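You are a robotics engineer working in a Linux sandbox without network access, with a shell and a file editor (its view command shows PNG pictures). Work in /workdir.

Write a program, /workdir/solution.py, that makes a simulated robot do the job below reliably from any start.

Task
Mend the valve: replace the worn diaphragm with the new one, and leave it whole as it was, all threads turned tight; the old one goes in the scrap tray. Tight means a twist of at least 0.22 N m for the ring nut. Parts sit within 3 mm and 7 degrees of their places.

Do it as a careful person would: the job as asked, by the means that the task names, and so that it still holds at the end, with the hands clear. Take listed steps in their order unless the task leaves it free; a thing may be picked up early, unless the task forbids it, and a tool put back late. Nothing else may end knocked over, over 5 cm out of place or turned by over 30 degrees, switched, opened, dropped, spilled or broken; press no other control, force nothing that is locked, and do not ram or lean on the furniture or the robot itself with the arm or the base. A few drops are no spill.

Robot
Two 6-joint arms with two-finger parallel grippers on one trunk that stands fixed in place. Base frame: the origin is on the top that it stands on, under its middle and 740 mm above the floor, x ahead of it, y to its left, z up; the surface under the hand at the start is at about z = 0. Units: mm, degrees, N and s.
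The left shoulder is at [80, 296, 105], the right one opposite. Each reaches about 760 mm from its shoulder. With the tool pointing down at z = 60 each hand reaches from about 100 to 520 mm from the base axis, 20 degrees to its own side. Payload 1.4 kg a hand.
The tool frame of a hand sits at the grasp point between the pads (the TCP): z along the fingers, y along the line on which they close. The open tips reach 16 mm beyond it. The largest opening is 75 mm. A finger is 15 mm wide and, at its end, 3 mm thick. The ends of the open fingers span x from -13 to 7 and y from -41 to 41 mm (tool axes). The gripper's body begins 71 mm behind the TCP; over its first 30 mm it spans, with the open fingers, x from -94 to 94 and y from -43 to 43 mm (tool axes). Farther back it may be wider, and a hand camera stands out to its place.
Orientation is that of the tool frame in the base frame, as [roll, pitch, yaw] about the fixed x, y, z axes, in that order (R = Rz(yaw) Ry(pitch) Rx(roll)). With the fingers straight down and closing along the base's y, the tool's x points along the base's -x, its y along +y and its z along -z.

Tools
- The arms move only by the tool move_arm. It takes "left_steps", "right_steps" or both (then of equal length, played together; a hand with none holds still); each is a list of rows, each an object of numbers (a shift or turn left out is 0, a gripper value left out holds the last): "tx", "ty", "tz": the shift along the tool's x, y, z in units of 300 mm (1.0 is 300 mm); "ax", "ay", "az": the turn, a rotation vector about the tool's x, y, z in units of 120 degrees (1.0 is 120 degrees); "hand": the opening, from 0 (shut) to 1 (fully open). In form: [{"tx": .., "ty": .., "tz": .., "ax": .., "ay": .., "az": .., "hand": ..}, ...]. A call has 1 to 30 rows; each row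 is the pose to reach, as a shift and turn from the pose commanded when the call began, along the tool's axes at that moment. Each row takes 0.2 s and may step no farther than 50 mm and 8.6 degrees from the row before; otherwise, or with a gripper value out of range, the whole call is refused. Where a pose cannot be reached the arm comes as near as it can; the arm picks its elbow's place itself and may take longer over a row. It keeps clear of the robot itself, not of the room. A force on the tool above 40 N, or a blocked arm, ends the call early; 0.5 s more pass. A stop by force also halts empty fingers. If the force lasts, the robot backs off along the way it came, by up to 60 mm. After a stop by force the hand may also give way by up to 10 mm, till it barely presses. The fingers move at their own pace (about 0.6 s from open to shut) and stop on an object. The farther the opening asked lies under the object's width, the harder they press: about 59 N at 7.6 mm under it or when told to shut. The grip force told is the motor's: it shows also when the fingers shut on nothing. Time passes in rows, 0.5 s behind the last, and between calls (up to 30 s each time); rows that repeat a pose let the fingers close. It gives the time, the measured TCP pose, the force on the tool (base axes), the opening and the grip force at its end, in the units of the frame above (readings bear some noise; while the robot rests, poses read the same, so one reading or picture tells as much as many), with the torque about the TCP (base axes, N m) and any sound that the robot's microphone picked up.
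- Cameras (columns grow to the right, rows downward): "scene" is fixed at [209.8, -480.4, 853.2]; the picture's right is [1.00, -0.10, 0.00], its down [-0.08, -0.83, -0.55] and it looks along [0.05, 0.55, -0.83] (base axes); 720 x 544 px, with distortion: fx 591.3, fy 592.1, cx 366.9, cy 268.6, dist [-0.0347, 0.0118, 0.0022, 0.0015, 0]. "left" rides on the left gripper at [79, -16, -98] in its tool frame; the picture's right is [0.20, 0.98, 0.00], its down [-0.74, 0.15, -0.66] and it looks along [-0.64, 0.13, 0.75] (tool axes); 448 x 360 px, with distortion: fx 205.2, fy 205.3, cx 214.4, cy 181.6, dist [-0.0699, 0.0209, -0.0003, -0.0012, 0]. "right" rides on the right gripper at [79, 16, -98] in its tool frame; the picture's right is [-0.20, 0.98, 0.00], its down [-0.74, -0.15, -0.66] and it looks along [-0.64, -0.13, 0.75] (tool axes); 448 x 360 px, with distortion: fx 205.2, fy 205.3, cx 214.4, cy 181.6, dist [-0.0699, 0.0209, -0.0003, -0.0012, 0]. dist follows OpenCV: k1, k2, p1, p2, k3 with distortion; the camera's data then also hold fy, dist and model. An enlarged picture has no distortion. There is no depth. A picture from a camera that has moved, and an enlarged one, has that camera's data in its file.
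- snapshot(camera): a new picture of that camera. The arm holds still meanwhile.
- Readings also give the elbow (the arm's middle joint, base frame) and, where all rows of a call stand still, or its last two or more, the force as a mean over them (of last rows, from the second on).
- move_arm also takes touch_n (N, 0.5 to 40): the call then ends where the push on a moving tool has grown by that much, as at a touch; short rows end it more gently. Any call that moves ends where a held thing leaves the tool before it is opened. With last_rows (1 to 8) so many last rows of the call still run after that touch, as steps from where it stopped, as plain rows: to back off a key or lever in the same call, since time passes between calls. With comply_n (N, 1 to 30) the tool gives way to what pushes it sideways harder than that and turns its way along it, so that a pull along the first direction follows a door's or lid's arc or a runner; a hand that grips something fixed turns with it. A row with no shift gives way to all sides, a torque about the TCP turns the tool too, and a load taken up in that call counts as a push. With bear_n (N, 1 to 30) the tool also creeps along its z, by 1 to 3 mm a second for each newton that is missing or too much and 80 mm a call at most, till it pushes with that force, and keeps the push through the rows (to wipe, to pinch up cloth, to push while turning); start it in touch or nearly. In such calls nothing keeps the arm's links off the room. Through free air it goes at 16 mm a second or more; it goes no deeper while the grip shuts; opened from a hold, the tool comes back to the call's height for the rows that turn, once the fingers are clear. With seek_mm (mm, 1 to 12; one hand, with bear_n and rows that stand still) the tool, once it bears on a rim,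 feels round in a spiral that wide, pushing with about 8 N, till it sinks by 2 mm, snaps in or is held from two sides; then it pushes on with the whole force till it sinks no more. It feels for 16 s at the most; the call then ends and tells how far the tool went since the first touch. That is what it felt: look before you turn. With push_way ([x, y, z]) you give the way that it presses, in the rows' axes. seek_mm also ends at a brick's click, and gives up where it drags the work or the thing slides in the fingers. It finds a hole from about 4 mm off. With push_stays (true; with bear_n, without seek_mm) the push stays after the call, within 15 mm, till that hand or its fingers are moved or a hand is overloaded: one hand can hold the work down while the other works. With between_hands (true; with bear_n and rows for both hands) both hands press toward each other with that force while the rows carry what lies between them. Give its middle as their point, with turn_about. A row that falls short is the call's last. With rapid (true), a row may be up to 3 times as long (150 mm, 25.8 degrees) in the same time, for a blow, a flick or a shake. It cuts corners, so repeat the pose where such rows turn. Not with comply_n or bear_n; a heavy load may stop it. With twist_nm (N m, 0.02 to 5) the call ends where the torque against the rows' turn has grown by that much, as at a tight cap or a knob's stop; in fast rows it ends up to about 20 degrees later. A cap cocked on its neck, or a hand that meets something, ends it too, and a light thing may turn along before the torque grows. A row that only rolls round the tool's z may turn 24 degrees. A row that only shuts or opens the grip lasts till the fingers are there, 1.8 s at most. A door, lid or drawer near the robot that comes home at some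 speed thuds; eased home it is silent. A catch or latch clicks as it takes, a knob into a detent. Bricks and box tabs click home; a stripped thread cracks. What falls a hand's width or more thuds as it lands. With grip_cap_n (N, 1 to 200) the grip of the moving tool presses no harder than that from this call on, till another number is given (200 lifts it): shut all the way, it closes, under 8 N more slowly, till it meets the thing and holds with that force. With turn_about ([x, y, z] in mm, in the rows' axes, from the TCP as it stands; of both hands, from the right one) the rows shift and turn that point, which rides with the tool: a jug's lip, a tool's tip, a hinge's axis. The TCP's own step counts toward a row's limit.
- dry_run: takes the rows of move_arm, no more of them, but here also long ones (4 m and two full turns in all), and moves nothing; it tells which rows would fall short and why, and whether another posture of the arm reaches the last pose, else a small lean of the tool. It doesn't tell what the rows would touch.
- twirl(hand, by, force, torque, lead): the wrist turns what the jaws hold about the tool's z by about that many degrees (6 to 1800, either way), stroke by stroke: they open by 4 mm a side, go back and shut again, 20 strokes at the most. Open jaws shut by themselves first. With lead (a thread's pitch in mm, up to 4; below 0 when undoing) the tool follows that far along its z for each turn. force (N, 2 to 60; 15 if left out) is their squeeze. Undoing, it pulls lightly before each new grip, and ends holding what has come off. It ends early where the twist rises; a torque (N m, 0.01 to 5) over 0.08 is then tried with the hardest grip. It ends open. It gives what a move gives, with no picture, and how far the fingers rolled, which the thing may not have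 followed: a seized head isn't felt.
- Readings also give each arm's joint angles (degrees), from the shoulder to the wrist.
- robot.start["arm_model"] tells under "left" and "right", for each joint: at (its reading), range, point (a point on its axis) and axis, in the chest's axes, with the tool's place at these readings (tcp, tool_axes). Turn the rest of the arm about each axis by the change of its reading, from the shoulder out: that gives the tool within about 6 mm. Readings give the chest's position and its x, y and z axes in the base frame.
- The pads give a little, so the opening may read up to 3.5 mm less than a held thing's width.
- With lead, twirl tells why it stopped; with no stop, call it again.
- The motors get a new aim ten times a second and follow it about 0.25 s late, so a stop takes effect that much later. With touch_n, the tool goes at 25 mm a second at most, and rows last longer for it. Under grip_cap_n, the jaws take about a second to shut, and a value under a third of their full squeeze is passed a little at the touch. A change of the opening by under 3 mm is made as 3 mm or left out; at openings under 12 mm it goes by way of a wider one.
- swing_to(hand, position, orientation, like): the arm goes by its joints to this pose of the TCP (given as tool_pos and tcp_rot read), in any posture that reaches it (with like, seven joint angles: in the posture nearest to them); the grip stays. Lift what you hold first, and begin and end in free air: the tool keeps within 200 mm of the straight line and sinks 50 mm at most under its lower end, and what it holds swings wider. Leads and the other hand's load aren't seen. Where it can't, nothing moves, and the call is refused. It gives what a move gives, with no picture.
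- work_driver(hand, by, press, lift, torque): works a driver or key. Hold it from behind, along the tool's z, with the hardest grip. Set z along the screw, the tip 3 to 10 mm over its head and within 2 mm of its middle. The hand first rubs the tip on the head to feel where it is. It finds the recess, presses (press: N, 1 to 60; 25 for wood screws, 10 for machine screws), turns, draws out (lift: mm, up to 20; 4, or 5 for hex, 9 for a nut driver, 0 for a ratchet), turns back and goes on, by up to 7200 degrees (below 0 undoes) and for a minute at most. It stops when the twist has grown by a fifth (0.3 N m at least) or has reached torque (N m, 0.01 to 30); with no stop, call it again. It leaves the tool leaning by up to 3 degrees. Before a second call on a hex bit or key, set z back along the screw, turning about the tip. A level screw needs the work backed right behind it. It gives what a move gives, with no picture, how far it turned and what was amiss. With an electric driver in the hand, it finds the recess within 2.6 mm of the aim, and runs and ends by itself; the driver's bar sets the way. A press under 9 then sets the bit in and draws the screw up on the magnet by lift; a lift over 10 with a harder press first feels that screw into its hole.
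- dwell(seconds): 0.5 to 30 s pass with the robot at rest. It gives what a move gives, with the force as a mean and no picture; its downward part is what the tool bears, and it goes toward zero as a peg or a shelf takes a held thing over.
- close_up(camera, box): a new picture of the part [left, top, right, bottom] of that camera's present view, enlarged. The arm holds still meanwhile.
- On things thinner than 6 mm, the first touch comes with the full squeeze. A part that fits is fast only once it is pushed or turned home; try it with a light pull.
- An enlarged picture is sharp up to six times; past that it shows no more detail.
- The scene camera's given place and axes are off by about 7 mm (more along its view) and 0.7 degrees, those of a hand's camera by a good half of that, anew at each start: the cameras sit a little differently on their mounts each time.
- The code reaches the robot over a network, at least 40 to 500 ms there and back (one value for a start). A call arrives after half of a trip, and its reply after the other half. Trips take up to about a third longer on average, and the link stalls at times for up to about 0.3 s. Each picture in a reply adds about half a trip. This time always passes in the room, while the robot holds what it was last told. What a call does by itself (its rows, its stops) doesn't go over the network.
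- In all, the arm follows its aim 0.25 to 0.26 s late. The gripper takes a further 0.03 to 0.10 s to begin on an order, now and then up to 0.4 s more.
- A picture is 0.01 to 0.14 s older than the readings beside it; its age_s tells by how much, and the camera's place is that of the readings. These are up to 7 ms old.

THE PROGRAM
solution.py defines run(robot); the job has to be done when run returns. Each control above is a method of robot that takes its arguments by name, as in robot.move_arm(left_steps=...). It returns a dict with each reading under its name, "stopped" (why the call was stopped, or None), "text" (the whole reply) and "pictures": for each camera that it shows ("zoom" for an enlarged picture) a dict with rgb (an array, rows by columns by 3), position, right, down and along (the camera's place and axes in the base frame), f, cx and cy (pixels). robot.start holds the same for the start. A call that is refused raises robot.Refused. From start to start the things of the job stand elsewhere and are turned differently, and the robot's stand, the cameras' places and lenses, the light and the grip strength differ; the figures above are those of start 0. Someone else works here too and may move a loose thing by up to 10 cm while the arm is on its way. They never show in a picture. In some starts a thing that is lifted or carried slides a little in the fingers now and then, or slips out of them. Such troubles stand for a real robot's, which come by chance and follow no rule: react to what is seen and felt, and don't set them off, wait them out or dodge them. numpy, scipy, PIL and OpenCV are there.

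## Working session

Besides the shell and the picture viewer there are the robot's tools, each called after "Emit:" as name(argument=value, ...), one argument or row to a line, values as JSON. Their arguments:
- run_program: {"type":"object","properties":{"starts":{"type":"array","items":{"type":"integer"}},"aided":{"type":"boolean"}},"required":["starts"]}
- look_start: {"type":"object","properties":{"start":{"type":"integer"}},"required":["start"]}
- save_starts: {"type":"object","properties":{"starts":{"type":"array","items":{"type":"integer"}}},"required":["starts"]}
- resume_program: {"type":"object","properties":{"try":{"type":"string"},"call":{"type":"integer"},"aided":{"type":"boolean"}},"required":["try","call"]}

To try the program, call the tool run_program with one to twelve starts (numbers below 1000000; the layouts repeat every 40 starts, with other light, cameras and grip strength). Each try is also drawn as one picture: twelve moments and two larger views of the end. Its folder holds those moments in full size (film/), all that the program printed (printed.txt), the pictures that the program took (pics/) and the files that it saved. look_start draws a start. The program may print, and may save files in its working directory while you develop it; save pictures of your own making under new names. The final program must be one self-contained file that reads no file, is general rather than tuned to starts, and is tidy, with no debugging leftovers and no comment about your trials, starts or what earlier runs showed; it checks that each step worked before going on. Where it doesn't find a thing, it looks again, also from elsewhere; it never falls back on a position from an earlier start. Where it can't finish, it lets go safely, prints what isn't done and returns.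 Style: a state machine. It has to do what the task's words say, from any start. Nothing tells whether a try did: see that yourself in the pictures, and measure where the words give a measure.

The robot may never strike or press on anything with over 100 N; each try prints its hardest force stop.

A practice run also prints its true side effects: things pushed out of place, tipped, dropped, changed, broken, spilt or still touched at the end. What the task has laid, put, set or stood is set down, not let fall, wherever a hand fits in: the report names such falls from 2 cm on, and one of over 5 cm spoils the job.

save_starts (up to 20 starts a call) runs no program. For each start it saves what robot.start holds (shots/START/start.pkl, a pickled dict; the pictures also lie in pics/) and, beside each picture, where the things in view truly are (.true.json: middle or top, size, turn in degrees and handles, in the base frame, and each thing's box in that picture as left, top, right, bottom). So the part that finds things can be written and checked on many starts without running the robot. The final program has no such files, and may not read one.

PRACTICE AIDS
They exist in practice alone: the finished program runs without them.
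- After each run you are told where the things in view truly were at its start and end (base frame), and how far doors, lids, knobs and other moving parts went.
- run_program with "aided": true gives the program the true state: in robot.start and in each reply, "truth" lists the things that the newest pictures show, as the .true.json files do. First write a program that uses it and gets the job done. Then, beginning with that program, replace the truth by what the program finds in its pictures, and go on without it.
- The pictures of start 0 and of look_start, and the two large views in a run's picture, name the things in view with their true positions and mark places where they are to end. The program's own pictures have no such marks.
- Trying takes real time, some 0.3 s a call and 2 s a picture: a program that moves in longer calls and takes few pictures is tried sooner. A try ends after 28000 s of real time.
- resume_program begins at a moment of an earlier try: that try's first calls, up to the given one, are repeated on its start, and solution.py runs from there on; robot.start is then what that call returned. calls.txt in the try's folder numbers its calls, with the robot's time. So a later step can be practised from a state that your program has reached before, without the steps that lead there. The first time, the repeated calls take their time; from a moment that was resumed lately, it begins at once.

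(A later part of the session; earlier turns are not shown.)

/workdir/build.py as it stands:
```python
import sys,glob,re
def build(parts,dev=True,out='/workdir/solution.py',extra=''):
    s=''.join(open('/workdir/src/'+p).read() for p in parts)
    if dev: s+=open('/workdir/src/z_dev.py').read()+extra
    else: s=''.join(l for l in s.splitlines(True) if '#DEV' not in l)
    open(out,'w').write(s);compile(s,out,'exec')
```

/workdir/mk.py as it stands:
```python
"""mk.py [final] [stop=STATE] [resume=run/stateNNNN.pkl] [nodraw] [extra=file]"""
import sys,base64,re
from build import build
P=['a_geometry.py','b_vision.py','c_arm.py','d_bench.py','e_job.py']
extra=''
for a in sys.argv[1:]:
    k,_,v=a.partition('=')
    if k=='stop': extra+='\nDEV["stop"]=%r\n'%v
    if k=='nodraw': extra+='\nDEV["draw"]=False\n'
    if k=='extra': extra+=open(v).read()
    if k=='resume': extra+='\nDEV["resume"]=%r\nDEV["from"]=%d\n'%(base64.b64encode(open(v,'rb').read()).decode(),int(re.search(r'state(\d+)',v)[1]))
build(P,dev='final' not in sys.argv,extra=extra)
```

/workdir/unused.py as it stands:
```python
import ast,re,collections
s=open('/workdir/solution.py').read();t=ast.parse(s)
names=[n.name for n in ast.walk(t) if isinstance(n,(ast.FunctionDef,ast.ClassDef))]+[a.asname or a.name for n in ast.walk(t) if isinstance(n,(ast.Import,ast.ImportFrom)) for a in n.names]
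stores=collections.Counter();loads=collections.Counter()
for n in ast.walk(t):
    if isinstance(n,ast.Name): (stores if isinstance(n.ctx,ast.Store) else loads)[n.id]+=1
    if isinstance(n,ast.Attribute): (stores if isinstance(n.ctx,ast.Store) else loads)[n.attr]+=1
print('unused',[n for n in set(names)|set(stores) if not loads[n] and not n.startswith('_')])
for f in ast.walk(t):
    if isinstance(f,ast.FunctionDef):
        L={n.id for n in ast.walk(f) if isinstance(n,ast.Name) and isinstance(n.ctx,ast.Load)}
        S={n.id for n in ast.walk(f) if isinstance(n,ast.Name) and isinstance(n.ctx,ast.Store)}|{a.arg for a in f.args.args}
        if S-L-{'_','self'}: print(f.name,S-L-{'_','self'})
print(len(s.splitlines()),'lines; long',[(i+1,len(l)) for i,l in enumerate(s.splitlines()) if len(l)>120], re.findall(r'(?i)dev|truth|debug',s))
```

```bash
cd /workdir && rm -rf src_ctx11 && cp -r src src_ctx11 && python3 mk.py final && python3 unused.py; wc -l solution.py; grep -n "dev_\|DEV\|truth\|open(\"" solution.py; awk 'length>120' solution.py | wc -l; python3 -m pyflakes solution.py 2>/dev/null; sed -n 1,186p solution.py; grep -n "#" solution.py | grep -v "# ---" | cut -c1-160
```

```text
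unused []
1583 lines; long [] []
1583 solution.py
0
"""Mend the dosing valve: swap its worn diaphragm for the new one.

From the body up the valve holds the diaphragm, the piston with its spring, the air cylinder
and the ring nut. The arm nearest to it undoes the nut, stands the parts on the mat, lays the
worn diaphragm in the scrap tray, builds the valve up on the new one and tightens the nut.
All places come from pictures. Lengths are in mm, angles in degrees, poses are 4 x 4 matrices.
"""
from collections import Counter, namedtuple
from contextlib import contextmanager, suppress
from dataclasses import dataclass
from enum import Enum
from itertools import chain, product

import cv2
import numpy as np
from scipy import ndimage
from scipy.spatial import ConvexHull
from scipy.spatial.transform import Rotation


class Trouble(Exception):
    """A step did not come out as it should."""


class Stuck(Trouble):
    """A part does not follow a light pull."""


class Jammed(Trouble):
    """The nut got tight before it was down."""


# ---------------------------------------------------------------------------------- poses

def pose(place=(0, 0, 0), turn=(0, 0, 0)):
    """The pose with this position and rotation vector."""
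    result = np.eye(4)
    result[:3, :3] = Rotation.from_rotvec(turn, degrees=True).as_matrix()
    result[:3, 3] = place
    return result


def inverse(frame):
    return np.linalg.inv(frame)


def apply(frame, points):
    return np.asarray(points) @ frame[:3, :3].T + frame[:3, 3]


def nudge(frame, step, about=None):
    """The frame shifted by step[:3] and turned by step[3:] about a point, by default its origin."""
    about = frame[:3, 3] if about is None else about
    return pose(about + step[:3], step[3:]) @ pose(-about) @ frame


def gap(start, end):
    """The step that nudges start onto end."""
    turn = Rotation.from_matrix(end[:3, :3] @ start[:3, :3].T).as_rotvec(degrees=True)
    return np.r_[end[:3, 3] - start[:3, 3], turn]


def raised(frame, height):
    return pose((0, 0, height)) @ frame


def length(vector):
    return float(np.linalg.norm(vector))


def bearing(vector):
    return float(np.degrees(np.arctan2(vector[1], vector[0])))


def tilt(frame):
    """The angle between the frame's z and the vertical."""
    return float(np.degrees(np.arccos(np.clip(frame[2, 2], -1, 1))))


def upright(frame):
    """The frame stood upright on the mat."""
    return pose((*frame[:2, 3], 0), (0, 0, bearing(frame[:3, 0])))


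def tool_pose(place, heading, lean=0):
    """The tool with its fingers down, leaning by so much toward the heading."""
    return pose(place, (0, 0, heading)) @ pose(turn=(0, 180 - lean, 0))


# --------------------------------------------------------------------------------- shapes

# A convex solid. One that is not traced only hides others: its own outline is not looked for.
Solid = namedtuple("Solid", "corners planes colour traced")


def solid(corners, colour, traced=True):
    corners = np.array(corners, float)
    planes = np.unique(ConvexHull(corners).equations.round(5), axis=0)
    return Solid(corners, planes, colour, traced)


def lathe(profile, colour, at=(0, 0), sides=40, traced=True):
    """A round solid from its profile of (radius, height)."""
    angles = np.arange(sides) * 2 * np.pi / sides
    corners = [(at[0] + r * np.cos(a), at[1] + r * np.sin(a), z) for r, z in profile for a in angles]
    return solid(corners, colour, traced)


def block(half_x, half_y, bottom, top, colour, bevel=0.6, at=(0, 0), traced=True):
    corners = [(at[0] + i * (half_x - a), at[1] + j * (half_y - b), z + k * c)
               for i, j, (z, k) in product((-1, 1), (-1, 1), ((bottom, 1), (top, -1)))
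               for a, b, c in bevel * (1 - np.eye(3))]
    return solid(corners, colour, traced)


def placed(shape, frame):
    """A shape, which is a list of solids, moved to a pose."""
    back = inverse(frame)
    return [s._replace(corners=apply(frame, s.corners), planes=s.planes @ back) for s in shape]


def corners_of(shape):
    return np.vstack([s.corners for s in shape if s.traced])


def finger_shape(opening):
    """The fingers and the gripper's body in the tool frame."""
    shape = [block(45, 52, -85, -66, "dark", at=(-30, 0), traced=False)]
    cuts = [(-3.65, 5.95, 0.2, 2.55, 16), (-5, 7, 0, 2.95, 15), (-15.1, 7, 0, 4.8, 3.9),
            (-30.4, 7.1, 1, 7.9, -13), (-65, 8, 2, 24, -50), (-70, 8, 2, 24, -66)]
    for side, (first, last, traced) in product((-1, 1), ((0, 3, True), (2, 4, True), (3, 6, False))):
        corners = [(x, side * (opening / 2 + y), z) for x0, x1, y0, y1, z in cuts[first:last]
                   for x in (x0, x1) for y in (y0, y1)]
        shape.append(solid(corners, "dark", traced))
    return shape


def hand_points(opening):
    """Points that fill the fingers, the gripper's body and its camera, in the tool frame."""
    boxes = [((-94, 45), (-45, 45), (-101, -71)), ((-45, 45), (-45, 45), (-150, -120)),
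             ((62, 96), (-33, 33), (-115, -81))]
    for side, (back, thickness, depths) in product((-1, 1), (
            (-13, 4, (3, 16)), (-30, 8, (-13, 0)), (-60, 20, (-45, -25)), (-94, 24, (-71, -58)))):
        boxes.append(((back, 7), (side * opening / 2, side * (opening / 2 + thickness)), depths))
    return np.array([point for box in boxes
                     for point in product(*(np.linspace(a, b, 2 + int(abs(b - a) / 18)) for a, b in box))])


def tube(profile, colour):
    """A hollow round shape from the (radius, height) corners of its wall."""
    return [solid([(r * np.cos(a), r * np.sin(a), z) for r, z in profile
                   for a in np.radians(start + np.linspace(0, 30, 4))], colour) for start in range(0, 360, 30)]


def tray_shape():
    """A floor and four walls, each of which reaches half way round its corners."""
    shape = [block(54, 44, 0, TRAY_FLOOR, "brass", traced=False)]
    for side in range(4):
        angles = np.radians(45 + 90 * side + np.linspace(0, 90, 6))
        ways = np.c_[np.cos(angles), np.sin(angles)]
        shape.append(solid([(*corner, z) for radius, z in ((6.3, 0), (10, 3.7), (10, 32))
                            for corner in np.sign(ways) * (50, 40) + radius * ways], "brass"))
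    return shape


def diaphragm_shape(colour):
    return [lathe([(16.8, 0.9), (16.8, 6)], colour), lathe([(7, 6), (7, 24.4), (5.4, 26)], colour)]


BODY = ([block(39.85, 59.95, -0.1, 7.9, "dark", 1.25), block(24.9, 24.9, 30, 52, "steel", 2.1),
         lathe([(20, 52), (20, 62)], "steel", sides=12, traced=False)]
        + tube([(18.3, 52), (22.1, 52), (22.1, 68), (21, 70), (18.3, 70)], "steel")
        + [block(7, 12, 33, 48, "brass", at=(0, y), traced=False) for y in (-37, 37)]
        + [block(17.5, 7.5, 8, 30, "dark", at=(0, y)) for y in (-22.5, 22.5)]
        + [lathe([(4.7, 8.8), (4.7, 9.6), (2.9, 10.5)], "steel", at, 16) for at in product((-28, 28), (-48, 48))])
PISTON = [lathe([(13.5, 0), (14, 0.5), (14, 20.2), (12.3, 22)], "brass"),
          lathe([(14.02, 14.2), (14.4, 14.9), (14.4, 16.5), (14.02, 17.2)], "black")]
SPRING = [lathe([(10.5, 0), (10.5, 28)], "steel", traced=False)]
CYLINDER = [lathe([(18.4, 9), (18.4, 60), (15.6, 63.3)], "blue"),
            lathe([(5.9, 63.3), (5.9, 74)], "steel", traced=False)]
NUT = [lathe([(26.9, 0), (27.6, 1.3), (27.6, 16.2), (26.35, 18)], "red")]
TRUNK = lathe([(45, 0), (45, 100)], "dark", sides=16)
TRAY_FLOOR = 4
TRAY = tray_shape()
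NUT_TIGHT, NUT_FREE = 63, 69  # Height of the nut's foot at the two ends of its thread.
TIGHT_TWIST, TWIST_MARGIN = 0.22, 0.2  # N m
92:# A convex solid. One that is not traced only hides others: its own outline is not looked for.
185:NUT_TIGHT, NUT_FREE = 63, 69  # Height of the nut's foot at the two ends of its thread.
186:TIGHT_TWIST, TWIST_MARGIN = 0.22, 0.2  # N m
191:# Mean and spread of log(red / green), log(blue / green) and log brightness, balanced on the mat.
206:# Points on a shape's visible outline, with the colours expected inside and outside of it.
471:LEAN = 15  # Leaning outward by this much, the hand reaches higher and its camera sees more.
494:        self.gripped = None  # The opening at which the fingers took hold.
711:    turns: tuple = (0,)  # The turns about its z that are tried when it is sought.
713:    seated: bool = False  # Whether it sits in the valve.
731:    width: float = 0  # Between the fingers.
732:    opening: float = 0  # Of the fingers, to pass over it.
733:    slack: float = 16  # By how much the fingers open to let it go.
734:    grip: float = 0  # Height of the grasp above its foot.
735:    seat: float = 0  # Height of its foot in the valve.
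736:    entry: float = 0  # Height of its foot when it has just come clear of the valve.
737:    hanging: list = None  # Its shape in the air, where that differs.
739:    hold: np.ndarray = None  # Its frame in the holder's tool frame.
787:FOUND, SPOTTED = 0.55, 0.62  # The share of an outline that must be seen, where it is expected and elsewhere.
807:        self.fitter = None  # The arm that works at the valve.
962:            # The gripper's body overhangs the spot on its outward side.
1052:            # Depth shows poorly, so a fit far from the known hold has to be clearly better.
1127:                # By an arm's foot a small error rules out every grasp, so aim farther out and look from there.
1291:    STROKE = 110  # The wrist rolls this far to each side.
1297:        self.level = NUT_TIGHT + 24.5  # Of the TCP: the tips reach the nut, and the jaws' slides clear the cylinder.
1298:        self.lift = 13  # So much higher, the tips shut on the cylinder instead.
1299:        self.free_twists = [0.1]  # What the twist has read while the nut ran freely.
```

```bash
cd /workdir && cp solution.py final_v2.py
```

```text
(no output)
```

Emit:
run_program(
  starts=[2000,2001,2002,2003,2004,2005,2006,2007,2008,2009,2010,2021],
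)

```text
start 2000: the program ran to its end; ended at 681 s after 458 calls; force stops 0; side effects: none; picture: runs/091_start2000/film.png
truly, at the start (base frame, mm): new diaphragm middle [318.0, 217.0, 13.0], turned -49.0 degrees; air cylinder middle [310.0, 100.0, 107.0], turned -90.0 degrees; ring nut middle [310.0, 100.0, 72.0], turned -90.0 degrees; scrap tray top [370.0, -230.0, 4.0], turned -90.0 degrees; scrap tray middle [370.0, -230.0, 16.0], turned -90.0 degrees; leaflet middle [528.0, 212.0, 133.0], turned -71.0 degrees
truly, at the end (base frame, mm): air cylinder middle [310.0, 100.0, 107.0], turned -92.0 degrees; ring nut middle [310.0, 100.0, 72.0], turned 1.0 degrees; worn diaphragm middle [373.0, -229.0, 17.0], turned 169.0 degrees; scrap tray top [370.0, -230.0, 4.0], turned -90.0 degrees; scrap tray middle [370.0, -230.0, 16.0], turned -90.0 degrees; leaflet middle [528.0, 212.0, 133.0], turned -71.0 degrees
Done: things found
Done: ring nut undone
Done: air cylinder taken off
Done: piston and spring taken out
Done: worn diaphragm in the scrap tray
Done: new diaphragm fitted
Done: piston fitted
Done: spring in place
Done: air cylinder fitted
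Done: ring nut tight
Done: hands clear

start 2001: the program ran to its end; ended at 678 s after 457 calls; force stops 0; side effects: none; picture: runs/091_start2001/film.png
truly, at the start (base frame, mm): new diaphragm middle [240.0, -72.0, 13.0], turned -49.0 degrees; air cylinder middle [310.0, 100.0, 107.0], turned -90.0 degrees; ring nut middle [310.0, 100.0, 72.0], turned -90.0 degrees; scrap tray top [309.0, -184.0, 4.0], turned -15.0 degrees; scrap tray middle [309.0, -184.0, 16.0], turned -15.0 degrees; leaflet middle [638.0, -16.0, 133.0], turned -103.0 degrees
truly, at the end (base frame, mm): air cylinder middle [310.0, 100.0, 107.0], turned -95.0 degrees; ring nut middle [310.0, 100.0, 72.0], turned 1.0 degrees; worn diaphragm middle [311.0, -190.0, 17.0], turned -114.0 degrees; scrap tray middle [309.0, -184.0, 16.0], turned -15.0 degrees
Done: things found
Done: ring nut undone
Done: air cylinder taken off
Done: piston and spring taken out
Done: worn diaphragm in the scrap tray
Done: new diaphragm fitted
Done: piston fitted
Done: spring in place
Done: air cylinder fitted
Done: ring nut tight
Done: hands clear

start 2002: the program ran to its end; ended at 644 s after 360 calls; force stops 0; side effects: none; picture: runs/091_start2002/film.png
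truly, at the start (base frame, mm): new diaphragm middle [424.0, -264.0, 13.0], turned 122.0 degrees; air cylinder middle [310.0, -150.0, 107.0], turned -90.0 degrees; ring nut middle [310.0, -150.0, 72.0], turned -90.0 degrees; scrap tray top [370.0, -480.0, 4.0], turned -90.0 degrees; scrap tray middle [370.0, -480.0, 16.0], turned -90.0 degrees; leaflet middle [617.0, -185.0, 133.0], turned -86.0 degrees
truly, at the end (base frame, mm): air cylinder middle [310.0, -150.0, 107.0], turned -89.0 degrees; ring nut middle [310.0, -150.0, 72.0], turned -3.0 degrees; worn diaphragm middle [374.0, -483.0, 17.0], turned -151.0 degrees; scrap tray top [370.0, -480.0, 4.0], turned -90.0 degrees; scrap tray middle [370.0, -480.0, 16.0], turned -90.0 degrees
Done: things found
Done: ring nut undone
Done: air cylinder taken off
Done: piston and spring taken out
Done: worn diaphragm in the scrap tray
Done: new diaphragm fitted
Done: piston fitted
Done: spring in place
Done: air cylinder fitted
Done: ring nut tight
Done: hands clear

start 2003: the program ran to its end; ended at 707 s after 447 calls; force stops 0; side effects: none; picture: runs/091_start2003/film.png
truly, at the start (base frame, mm): new diaphragm middle [217.0, -481.0, 13.0], turned -56.0 degrees; air cylinder middle [260.0, -200.0, 107.0], turned -90.0 degrees; ring nut middle [260.0, -200.0, 72.0], turned -90.0 degrees; scrap tray top [303.0, -357.0, 4.0], turned 147.0 degrees; scrap tray middle [303.0, -357.0, 16.0], turned 147.0 degrees; leaflet middle [537.0, -268.0, 133.0], turned -90.0 degrees
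truly, at the end (base frame, mm): air cylinder middle [260.0, -200.0, 107.0], turned -93.0 degrees; ring nut middle [260.0, -200.0, 72.0], turned -6.0 degrees; worn diaphragm middle [307.0, -359.0, 17.0], turned -131.0 degrees; scrap tray top [303.0, -357.0, 4.0], turned 147.0 degrees; scrap tray middle [303.0, -357.0, 16.0], turned 147.0 degrees; leaflet middle [537.0, -268.0, 133.0], turned -90.0 degrees
Done: things found
Done: ring nut undone
Done: air cylinder taken off
Done: piston and spring taken out
Done: worn diaphragm in the scrap tray
Done: new diaphragm fitted
Done: piston fitted
Done: spring in place
Done: air cylinder fitted
Done: ring nut tight
Done: hands clear

start 2004: the program ran to its end; ended at 596 s after 383 calls; force stops 0; side effects: none; picture: runs/091_start2004/film.png
truly, at the start (base frame, mm): new diaphragm middle [372.0, 75.0, 13.0], turned 92.0 degrees; air cylinder middle [310.0, 200.0, 107.0], turned -90.0 degrees; ring nut middle [310.0, 200.0, 72.0], turned -90.0 degrees; scrap tray top [370.0, -130.0, 4.0], turned -90.0 degrees; scrap tray middle [370.0, -130.0, 16.0], turned -90.0 degrees; leaflet middle [568.0, 63.0, 133.0], turned -91.0 degrees
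truly, at the end (base frame, mm): new diaphragm middle [310.0, 199.0, 75.0], turned 139.0 degrees; valve piston middle [310.0, 199.0, 91.0], turned -90.0 degrees; return spring middle [310.0, 200.0, 112.0], turned -90.0 degrees; air cylinder middle [310.0, 200.0, 107.0], turned -135.0 degrees; ring nut middle [310.0, 200.0, 72.0], turned -2.0 degrees; scrap tray middle [370.0, -130.0, 16.0], turned -90.0 degrees
Done: things found
Done: ring nut undone
Done: air cylinder taken off
Done: piston and spring taken out
Done: worn diaphragm in the scrap tray
Done: new diaphragm fitted
Done: piston fitted
Done: spring in place
Done: air cylinder fitted
Done: ring nut tight
Done: hands clear

start 2005: the program ran to its end; ended at 572 s after 438 calls; force stops 0; side effects: none; picture: runs/091_start2005/film.png
truly, at the start (base frame, mm): new diaphragm middle [291.0, -360.0, 13.0], turned -79.0 degrees; air cylinder middle [310.0, -150.0, 107.0], turned -90.0 degrees; ring nut middle [310.0, -150.0, 72.0], turned -90.0 degrees; scrap tray top [370.0, -480.0, 4.0], turned -90.0 degrees; leaflet middle [519.0, -116.0, 133.0], turned -84.0 degrees; scrap tray middle [370.0, -480.0, 16.0], turned -90.0 degrees
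truly, at the end (base frame, mm): air cylinder middle [310.0, -150.0, 107.0], turned -92.0 degrees; ring nut middle [310.0, -150.0, 72.0], turned -6.0 degrees; worn diaphragm middle [373.0, -484.0, 17.0], turned -151.0 degrees; scrap tray top [370.0, -480.0, 4.0], turned -90.0 degrees; scrap tray middle [370.0, -480.0, 16.0], turned -90.0 degrees
Done: things found
Done: ring nut undone
Done: air cylinder taken off
Done: piston and spring taken out
Done: worn diaphragm in the scrap tray
Done: new diaphragm fitted
Done: piston fitted
Done: spring in place
Done: air cylinder fitted
Done: ring nut tight
Done: hands clear

start 2006: the program ran to its end; ended at 590 s after 437 calls; force stops 0; side effects: none; picture: runs/091_start2006/film.png
truly, at the start (base frame, mm): new diaphragm middle [173.0, -31.0, 13.0], turned -64.0 degrees; air cylinder middle [160.0, -150.0, 107.0], turned -90.0 degrees; ring nut middle [160.0, -150.0, 72.0], turned -90.0 degrees; scrap tray top [220.0, -480.0, 4.0], turned -90.0 degrees; leaflet middle [448.0, -116.0, 133.0], turned -102.0 degrees; scrap tray middle [220.0, -480.0, 16.0], turned -90.0 degrees
truly, at the end (base frame, mm): air cylinder middle [160.0, -150.0, 107.0], turned -89.0 degrees; ring nut middle [160.0, -150.0, 72.0], turned -1.0 degrees; worn diaphragm middle [218.0, -483.0, 17.0], turned 164.0 degrees; scrap tray top [220.0, -480.0, 4.0], turned -90.0 degrees; scrap tray middle [220.0, -480.0, 16.0], turned -90.0 degrees
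Done: things found
Done: ring nut undone
Done: air cylinder taken off
Done: piston and spring taken out
Done: worn diaphragm in the scrap tray
Done: new diaphragm fitted
Done: piston fitted
Done: spring in place
Done: air cylinder fitted
Done: ring nut tight
Done: hands clear

start 2007: the program ran to its end; ended at 637 s after 416 calls; force stops 0; side effects: none; picture: runs/091_start2007/film.png
truly, at the start (base frame, mm): air cylinder middle [310.0, 200.0, 107.0], turned -90.0 degrees; ring nut middle [310.0, 200.0, 72.0], turned -90.0 degrees; scrap tray top [370.0, -130.0, 4.0], turned -90.0 degrees; scrap tray middle [370.0, -130.0, 16.0], turned -90.0 degrees; leaflet middle [610.0, 89.0, 133.0], turned -95.0 degrees
truly, at the end (base frame, mm): new diaphragm middle [310.0, 199.0, 75.0], turned 49.0 degrees; valve piston middle [310.0, 199.0, 91.0], turned -90.0 degrees; return spring middle [310.0, 200.0, 112.0], turned -90.0 degrees; air cylinder middle [310.0, 200.0, 107.0], turned -88.0 degrees; ring nut middle [310.0, 200.0, 72.0], turned -12.0 degrees; scrap tray middle [370.0, -130.0, 16.0], turned -90.0 degrees
Done: things found
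Done: ring nut undone
Done: air cylinder taken off
Done: piston and spring taken out
Done: worn diaphragm in the scrap tray
Done: new diaphragm fitted
Done: piston fitted
Done: spring in place
Done: air cylinder fitted
Done: ring nut tight
Done: hands clear

start 2008: the program ran to its end; ended at 424 s after 302 calls; force stops 0; side effects: none; picture: runs/091_start2008/film.png
truly, at the start (base frame, mm): new diaphragm middle [191.0, 74.0, 13.0], turned -155.0 degrees; air cylinder middle [310.0, 0.0, 107.0], turned -90.0 degrees; ring nut middle [310.0, 0.0, 72.0], turned -90.0 degrees; scrap tray top [248.0, -173.0, 4.0], turned -171.0 degrees; scrap tray middle [248.0, -173.0, 16.0], turned -171.0 degrees; leaflet middle [536.0, -65.0, 133.0], turned -110.0 degrees
truly, at the end (base frame, mm): new diaphragm middle [191.0, 74.0, 13.0], turned -155.0 degrees; valve piston middle [267.0, -160.0, 14.0], turned -32.0 degrees; return spring middle [403.0, -46.0, 10.0], turned 90.0 degrees; air cylinder middle [176.0, -37.0, 37.0], turned -74.0 degrees; ring nut middle [175.0, -38.0, 9.0], turned 18.0 degrees; worn diaphragm middle [310.0, -1.0, 75.0], turned -90.0 degrees; scrap tray top [242.0, -223.0, 4.0], turned 164.0 degrees; scrap tray middle [242.0, -223.0, 16.0], turned 164.0 degrees
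Done: things found
Done: ring nut undone
Done: air cylinder taken off
Trouble: the right arm was stopped: its hold is lost
Trouble: the piston is not found
Trouble: the piston is not found
Trouble: the piston is not found
Trouble: the piston is not found
Not done: piston and spring taken out; worn diaphragm in the scrap tray; new diaphragm fitted; piston fitted; spring in place; air cylinder fitted; ring nut tight; hands clear

start 2009: the program ran to its end; ended at 557 s after 456 calls; force stops 0; side effects: none; picture: runs/091_start2009/film.png
truly, at the start (base frame, mm): new diaphragm middle [285.0, -277.0, 13.0], turned 99.0 degrees; air cylinder middle [210.0, -100.0, 107.0], turned -90.0 degrees; ring nut middle [210.0, -100.0, 72.0], turned -90.0 degrees; scrap tray top [270.0, -430.0, 4.0], turned -90.0 degrees; scrap tray middle [270.0, -430.0, 16.0], turned -90.0 degrees; leaflet middle [509.0, -42.0, 133.0], turned -72.0 degrees
truly, at the end (base frame, mm): air cylinder middle [210.0, -100.0, 107.0], turned -90.0 degrees; ring nut middle [210.0, -100.0, 72.0], turned 4.0 degrees; worn diaphragm middle [272.0, -431.0, 17.0], turned -176.0 degrees; scrap tray top [270.0, -430.0, 4.0], turned -90.0 degrees; scrap tray middle [270.0, -430.0, 16.0], turned -90.0 degrees
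Done: things found
Done: ring nut undone
Done: air cylinder taken off
Done: piston and spring taken out
Done: worn diaphragm in the scrap tray
Done: new diaphragm fitted
Done: piston fitted
Done: spring in place
Done: air cylinder fitted
Done: ring nut tight
Done: hands clear

start 2010: the program ran to its end; ended at 648 s after 394 calls; force stops 0; side effects: none; picture: runs/091_start2010/film.png
truly, at the start (base frame, mm): new diaphragm middle [290.0, -225.0, 13.0], turned 112.0 degrees; air cylinder middle [310.0, -100.0, 107.0], turned -90.0 degrees; ring nut middle [310.0, -100.0, 72.0], turned -90.0 degrees; scrap tray top [370.0, -430.0, 4.0], turned -90.0 degrees; scrap tray middle [370.0, -430.0, 16.0], turned -90.0 degrees; leaflet middle [512.0, -94.0, 133.0], turned -95.0 degrees
truly, at the end (base frame, mm): air cylinder middle [310.0, -100.0, 107.0], turned -87.0 degrees; ring nut middle [310.0, -100.0, 72.0], turned 0.0 degrees; worn diaphragm middle [373.0, -433.0, 17.0], turned -151.0 degrees; scrap tray top [370.0, -430.0, 4.0], turned -90.0 degrees; scrap tray middle [370.0, -430.0, 16.0], turned -90.0 degrees
Done: things found
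Done: ring nut undone
Done: air cylinder taken off
Done: piston and spring taken out
Done: worn diaphragm in the scrap tray
Done: new diaphragm fitted
Done: piston fitted
Done: spring in place
Done: air cylinder fitted
Done: ring nut tight
Done: hands clear

start 2021: the program ran to its end; ended at 706 s after 601 calls; force stops 0; side effects: none; picture: runs/091_start2021/film.png
truly, at the start (base frame, mm): new diaphragm middle [147.0, -239.0, 13.0], turned 122.0 degrees; air cylinder middle [210.0, -100.0, 107.0], turned -90.0 degrees; ring nut middle [210.0, -100.0, 72.0], turned -90.0 degrees; scrap tray top [270.0, -430.0, 4.0], turned -90.0 degrees; scrap tray middle [270.0, -430.0, 16.0], turned -90.0 degrees; leaflet middle [499.0, -102.0, 133.0], turned -107.0 degrees
truly, at the end (base frame, mm): air cylinder middle [210.0, -100.0, 107.0], turned -86.0 degrees; ring nut middle [210.0, -100.0, 72.0], turned 5.0 degrees; worn diaphragm middle [271.0, -432.0, 17.0], turned -170.0 degrees; scrap tray top [270.0, -430.0, 4.0], turned -90.0 degrees; scrap tray middle [270.0, -430.0, 16.0], turned -90.0 degrees
Done: things found
Done: ring nut undone
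Done: air cylinder taken off
Done: piston and spring taken out
Done: worn diaphragm in the scrap tray
Done: new diaphragm fitted
Done: piston fitted
Done: spring in place
Done: air cylinder fitted
Done: ring nut tight
Done: hands clear
```

```bash
cd /workdir && ls runs/091_start2008 | head; grep -n "hold\|stopp\|left the\|thud" runs/091_start2008/calls.txt | head; sed -n '92,122p' runs/091_start2008/calls.txt | cut -c1-220; cat slips.py | head -40
```

```text
calls.txt
film
film.png
pics
printed.txt
solution.py
92 137.7 s move_arm
93 140.5 s move_arm
94 142.3 s move_arm
95 144.1 s move_arm
96 144.9 s move_arm
97 146.2 s move_arm
98 147.4 s move_arm
99 149.2 s move_arm
100 150.0 s move_arm
101 151.2 s move_arm
102 152.2 s move_arm
103 153.9 s move_arm
104 154.9 s move_arm
105 156.3 s move_arm
106 158.1 s move_arm
107 159.9 s move_arm
108 160.1 s snapshot
109 161.2 s move_arm
110 161.3 s close_up
111 164.5 s move_arm
112 164.6 s close_up
113 166.1 s move_arm
114 168.5 s move_arm
115 170.1 s move_arm
116 171.8 s move_arm
117 173.4 s move_arm
118 175.0 s move_arm
119 175.1 s close_up
120 178.2 s move_arm
121 178.4 s close_up
122 179.5 s move_arm
import re,glob,sys,os,numpy as np
n=0
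for r in sorted(sum((glob.glob('/workdir/runs/'+a+'_*') for a in sys.argv[1:]),[])):
    f=r+'/log.txt' if os.path.exists(r+'/log.txt') else r+'/printed.txt'
    L=open(f).read().split('\n');st=None;n+=1;last='';drop=-99;grip=None
    for i,l in enumerate(L):
        m=re.match(r'=== STATE (\w+)',l)
        if m: st=m[1]
        if l.startswith('DROP'): drop=i
        m=re.match(r'#(\d+) \[(\d+)\] \w (\S+) .*?at \[(.*?)\]',l)
        if m:
            last=(int(m[1]),int(m[2]),m[3],np.array(m[4].split(),float))
            if m[3].startswith('grip<pick'): grip=last
        ev=None
        if 'STOP' in l and ('left the' in l or 'slip' in l or 'held' in l) and i-drop>12: ev='OUT '+l[l.index('STOP'):][:110]
        if 'note hold' in l:
            g=re.findall(r'\[([^\]]*)\]',l);v=np.array(g[1].split(),float)
            if (abs(v[2])>2 and abs(v[0])<0.5*abs(v[2])) or abs(v[4])>5: ev='slide %s'%v.round(1)
        if ev and grip: print(r[14:],st,'#%d'%last[0],last[2],'dt',last[1]-grip[1],'dxy %.0f dz %.0f'%(np.linalg.norm((last[3]-grip[3])[:2]),(last[3]-grip[3])[2]),ev)
print(n,'runs')
```

View /workdir/runs/091_start2008/film.png

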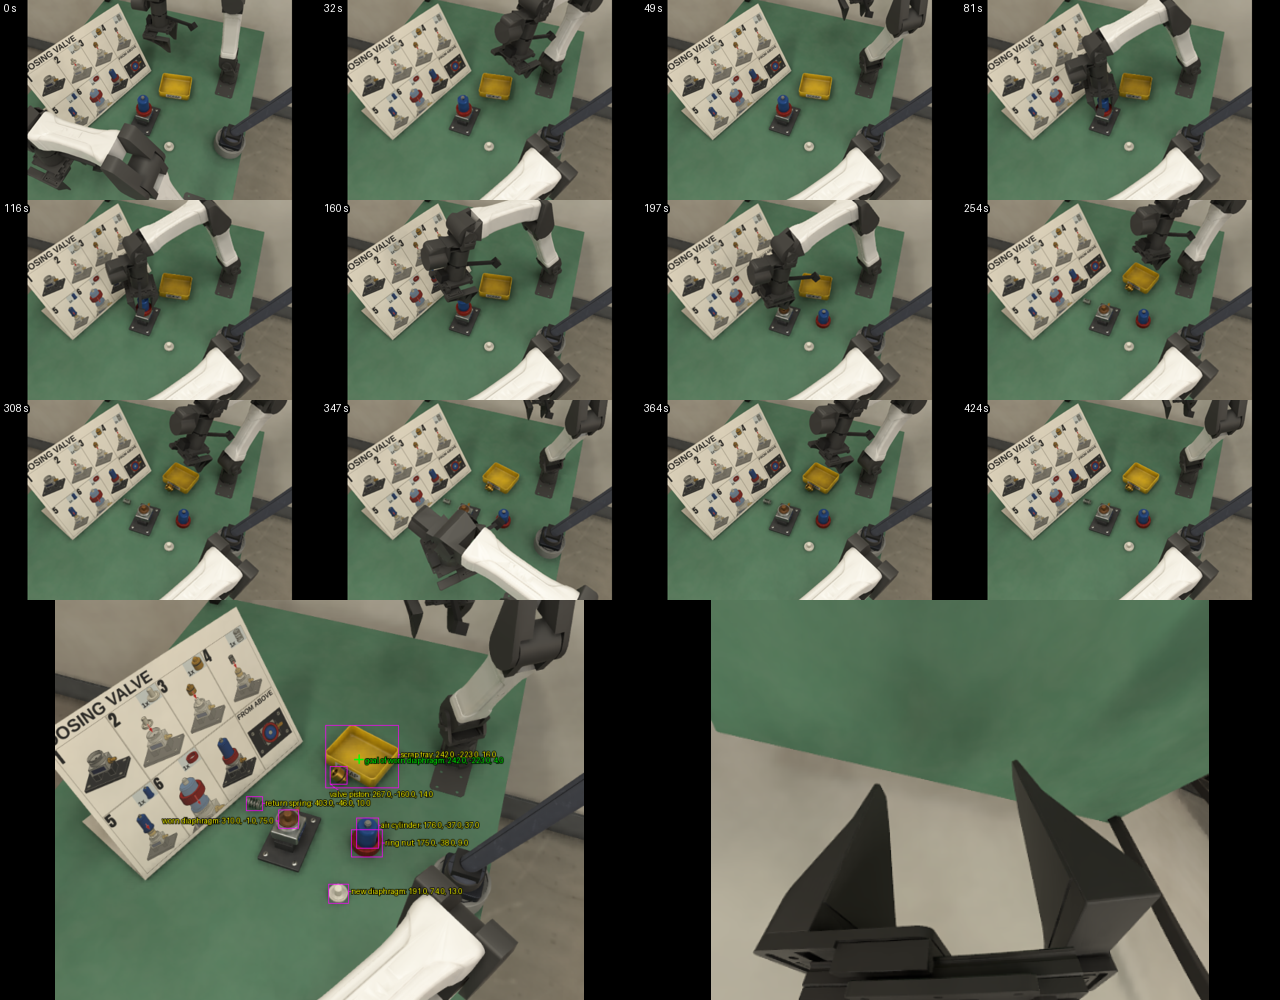

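```bash
cd /workdir && python3 slips.py 0 2>/dev/null | tail -1; python3 slips.py $(ls runs | cut -c1-3 | sort -u) | grep -v " slide " | cut -c1-200 | tail -40; echo; grep -l "Trouble" runs/*/printed.txt | while read f; do grep -m1 "hold is lost\|left the fingers\|not seen in the fingers" $f | sed "s|^|$(dirname $f | cut -c6-) |"; done | cut -c1-120
```

```text
0 runs
023_start111 LIFT_CYLINDER #115 shift<glide<pick dt 9 dxy 4 dz 80 OUT STOP stopped in row 5 (left hand): the held thing left the tool; the commanded pose is now the measured one 
025_start131 FIT_PISTON #195 go<cross<travel dt 4 dxy 144 dz 59 OUT STOP stopped in row 8 (left hand): the held thing left the tool; the commanded pose is now the measured one 
027_start170 LIFT_CYLINDER #120 shift<glide<draw_out dt 6 dxy 1 dz 59 OUT STOP stopped in row 5 (right hand): the held thing left the tool; the commanded pose is now the measured one 
028_start171 FIT_PISTON #196 go<cross<travel dt 4 dxy 109 dz 27 OUT STOP stopped in row 6 (left hand): the held thing left the tool; the commanded pose is now the measured one 
032_start249 UNDO_NUT #140 roll<undo<<lambda> dt 34 dxy 33 dz -20 OUT STOP stopped in row 6 (right hand): the held thing left the tool; the commanded pose is now the measured one 
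083_start457 LIFT_CYLINDER #123 shift<glide<draw_out dt 8 dxy 1 dz 66 OUT STOP stopped in row 7 (right hand): the held thing left the tool; the commanded pose is now the measured one 
083_start568 FIT_CYLINDER #235 go<cross<travel dt 5 dxy 73 dz 137 OUT STOP stopped in row 8 (right hand): the held thing left the tool; the commanded pose is now the measured one 
085_start463 LIFT_PISTON #140 go<cross<travel dt 6 dxy 61 dz 24 OUT STOP stopped in row 4 (right hand): the held thing left the tool; the commanded pose is now the measured one [
319 runs

020_start0 Trouble: the new diaphragm is not seen in the fingers
020_start30 Trouble: the new diaphragm is not seen in the fingers
020_start39 Trouble: the new diaphragm is not seen in the fingers
020_start6 Trouble: the new diaphragm is not seen in the fingers
021_start6 Trouble: the air cylinder is not seen in the fingers
021_start8 Trouble: the air cylinder is not seen in the fingers
027_start163 #243 Trouble: the piston is not seen in the fingers
027_start165 #125 Trouble: the air cylinder is not seen in the fingers
027_start170 #120 Trouble: the air cylinder has left the fingers
027_start171 #136 Trouble: the piston has left the fingers
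028_start171 #196 Trouble: the left arm was stopped: its hold is lost
032_start241 #119 Trouble: the left arm was stopped: its hold is lost
032_start242 #122 Trouble: the right arm was stopped: its hold is lost
032_start243 #129 Trouble: the right arm was stopped: its hold is lost
032_start244 #257 Trouble: the left arm was stopped: its hold is lost
032_start245 #144 Trouble: the right arm was stopped: its hold is lost
032_start246 #151 Trouble: the right arm was stopped: its hold is lost
032_start247 #168 Trouble: the left arm was stopped: its hold is lost
032_start248 #124 Trouble: the left arm was stopped: its hold is lost
032_start249 #144 Trouble: the right arm was stopped: its hold is lost
032_start250 #135 Trouble: the right arm was stopped: its hold is lost
032_start251 #118 Trouble: the left arm was stopped: its hold is lost
032_start254 #144 Trouble: the left arm was stopped: its hold is lost
036_start433 Trouble: the right arm was stopped: its hold is lost
053_start289     raise Trouble(f"the {part.name} is not seen in the fingers")
082_start440 #195 Trouble: the left arm was stopped: its hold is lost
083_start457 #123 Trouble: the air cylinder has left the fingers
083_start568 #235 Trouble: the right arm was stopped: its hold is lost
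085_start463 #140 Trouble: the right arm was stopped: its hold is lost
086_start541 #86 Trouble: the right arm was stopped: its hold is lost
091_start2008 Trouble: the right arm was stopped: its hold is lost
```

```bash
cd /workdir && python3 slips.py $(ls runs | cut -c1-3 | sort -u) | grep " slide " | cut -c1-160 | awk '{print}' | tail -60; cat drop.py | head -30; cat x_grip.py | head -30
```

```text
021_start39 FIT_CYLINDER #231 shift<glide<fit dt 19 dxy 158 dz 71 slide [-0.   0.5  4.9  0.4  0.  -0. ]
021_start39 FIT_CYLINDER #240 go<cross<travel dt 30 dxy 158 dz 147 slide [ 1.2  0.  -5.2  0.2 -2.2  0. ]
021_start39 FIT_CYLINDER #250 shift<glide<fit dt 42 dxy 158 dz 71 slide [ 0.2  0.2  5.3  0.2 -0.6 -0. ]
021_start39 FIT_CYLINDER #259 go<cross<travel dt 52 dxy 158 dz 145 slide [ 0.5 -0.1 -5.5  0.  -1.1  0. ]
021_start39 FIT_CYLINDER #268 shift<glide<fit dt 62 dxy 159 dz 72 slide [-0.9  0.   5.2  0.2  0.6 -0. ]
021_start39 FIT_CYLINDER #277 go<cross<travel dt 72 dxy 158 dz 146 slide [ 1.6 -0.2 -5.6 -0.4 -1.5  0. ]
021_start39 FIT_CYLINDER #299 shift<glide<fit dt 97 dxy 158 dz 72 slide [-0.4  0.3  4.8  0.2  1.  -0. ]
021_start39 FIT_CYLINDER #308 go<cross<travel dt 107 dxy 158 dz 146 slide [ 0.5 -0.2 -4.8 -0.  -1.4  0. ]
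021_start6 FIT_CYLINDER #253 shift<glide<fit dt 31 dxy 177 dz 72 slide [-0.1  0.4  4.6  0.5 -0.2 -0. ]
021_start6 FIT_CYLINDER #262 go<cross<travel dt 41 dxy 177 dz 145 slide [-0.  -0.3 -4.8 -0.4 -0.5 -0. ]
021_start6 FIT_CYLINDER #317 shift<glide<fit dt 15 dxy 169 dz 68 slide [ 3.  -0.7  0.6 -1.1 -5.1 -0. ]
021_start8 FIT_CYLINDER #313 shift<pick<fetch dt 2 dxy 6 dz 20 slide [ 1.6 -2.7  0.9 -0.9 -5.  -0. ]
023_start103 FIT_PISTON #193 shift<pick<fetch dt 2 dxy 7 dz 17 slide [ -0.7  -0.2 -13.8  -0.7  -1.7   0. ]
023_start106 SCRAP_DIAPHRAGM #151 go<scrap<<lambda> dt 8 dxy 190 dz -12 slide [ 0.1 -0.2 -2.2 -0.1  0.2 -0. ]
023_start109 LIFT_CYLINDER #114 shift<glide<pick dt 8 dxy 0 dz 74 slide [ 3.  -0.5 -9.9 -0.6 -4.3  0. ]
023_start109 LIFT_PISTON #135 go<cross<travel dt 9 dxy 273 dz -47 slide [ 0.7  0.  -2.6 -0.2  0.1 -0. ]
023_start109 FIT_PISTON #194 settle<fit<<lambda> dt 9 dxy 275 dz 94 slide [-0.2 -0.1 -3.6 -0.1 -0.8 -0. ]
025_start131 FIT_PISTON #209 go<cross<travel dt 6 dxy 186 dz 109 slide [-0.3 -0.1 -3.  -0.1 -0.3 -0. ]
026_start148 FIT_DIAPHRAGM #221 go<cross<travel dt 37 dxy 102 dz 91 slide [-2.3  0.   0.4  0.2  7.2  0. ]
026_start158 FIT_DIAPHRAGM #201 go<cross<travel dt 35 dxy 95 dz 90 slide [-2.6  0.   0.   0.1  8.3 -0. ]
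027_start161 FIT_DIAPHRAGM #198 go<cross<travel dt 20 dxy 181 dz 88 slide [  2.5   0.4 -14.6   0.7  -0.8  -0. ]
027_start163 LIFT_CYLINDER #122 shift<glide<draw_out dt 7 dxy 1 dz 76 slide [  1.2   0.4 -11.4   0.4  -1.7  -0. ]
027_start163 LIFT_PISTON #151 go<cross<travel dt 12 dxy 190 dz -53 slide [ -3.1   0.  -10.1   0.2   0.5  -0. ]
027_start163 FIT_DIAPHRAGM #206 go<cross<travel dt 7 dxy 227 dz 86 slide [-0.3  0.2 -2.4  0.2 -1.5 -0. ]
027_start163 FIT_PISTON #253 go<cross<travel dt 17 dxy 194 dz 99 slide [ -0.5  -0.  -18.6  -0.    0.2  -0. ]
027_start165 LIFT_CYLINDER #124 shift<glide<draw_out dt 8 dxy 1 dz 75 slide [-8.2 -0.1 -7.9 -0.2  5.   0. ]
027_start171 LIFT_PISTON #133 shift<glide<draw_out dt 4 dxy 2 dz 23 slide [  1.2  -0.1 -11.8  -0.3  -0.   -0. ]
031_start213 LIFT_PISTON #136 go<cross<travel dt 7 dxy 298 dz -51 slide [ 0.  -0.1 -3.6  0.2  0.2 -0. ]
031_start233 SCRAP_DIAPHRAGM #168 go<scrap<<lambda> dt 7 dxy 250 dz 43 slide [-0.4 -0.  -2.2 -0.1  0.2 -0. ]
032_start242 FIT_DIAPHRAGM #206 shift<glide<fit dt 23 dxy 164 dz 76 slide [-0.1  0.3 -5.3  0.2  3.3 -0. ]
032_start242 FIT_CYLINDER #349 shift<pick<fetch dt 2 dxy 5 dz 24 slide [-0.   0.7 -3.6  1.  -1.6  0. ]
032_start244 FIT_DIAPHRAGM #185 shift<glide<fit dt 12 dxy 142 dz 79 slide [-0.5 -0.2 -7.9 -0.2  0.7 -0. ]
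032_start244 FIT_PISTON #216 settle<line_up<fit dt 9 dxy 175 dz 90 slide [ -0.7  -0.8 -13.4  -2.9   0.7   0. ]
032_start249 FIT_DIAPHRAGM #264 go<cross<travel dt 6 dxy 101 dz 84 slide [-0.4  0.1 -4.7  0.2 -1.3  0. ]
083_start457 LIFT_CYLINDER #142 shift<glide<draw_out dt 8 dxy 1 dz 75 slide [  2.6  -0.2 -11.2  -0.6  -5.4  -0. ]
085_start470 FIT_PISTON #200 go<cross<travel dt 6 dxy 220 dz 100 slide [-0.2  0.1 -3.8  0.3  0.   0. ]

DEV["inject"] = True


def dev_inject(robot, kw):
    job = DEV["job"]
    rng = DEV.setdefault("rng", np.random.default_rng(int(robot.start["pictures"]["scene"]["rgb"].sum())))
    side = "left" if "left_steps" in kw else "right"
    arm = next(a for a in job.bench.arms if a.side == side)
    part, rows = job.bench.load(arm), kw[side + "_steps"]
    if not part or set(kw) - {side + "_steps", "touch_n"} or not part.fills(arm):
        return None
    if job.state.name not in DEV.setdefault("states", rng.permutation(["LIFT_CYLINDER", "LIFT_PISTON", "SCRAP_DIAPHRAGM", "FIT_DIAPHRAGM", "FIT_PISTON", "FIT_CYLINDER"])[:3]):
        return None
    left = DEV.setdefault("way", {}).setdefault(job.state.name, rng.uniform(5, 300))
    places = np.array([(0, 0, 0)] + [(r["tx"], r["ty"], r["tz"]) for r in rows]) * 300
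    run = np.cumsum(np.linalg.norm(np.diff(places, axis=0), axis=1))
    DEV["way"][job.state.name] -= run[-1]
    if not 0 < left <= run[-1]:
        return None
    k = int(np.searchsorted(run, left))
    rows = rows[:k] + [{**r, "hand": (part.width + 5) / 75} for r in rows[k:k + 2]]
    robot.move_arm(**{side + "_steps": rows})
    r = robot.move_arm(**{side + "_steps": [{"hand": 0.05}]})
    DEV["call"] += 1
    DEV["way"][job.state.name] = -1
    print("DROP", job.state.name, part.name, r[side + "_tool_pos"], "valve", job.bench.body.frame[:2, 3].round())
    return {**r, "stopped": "the held thing left the tool"}

_res = dev_resume
def dev_resume(robot):
    job = _res(robot)
    job.bench.cylinder.grip = 45
    return job
```

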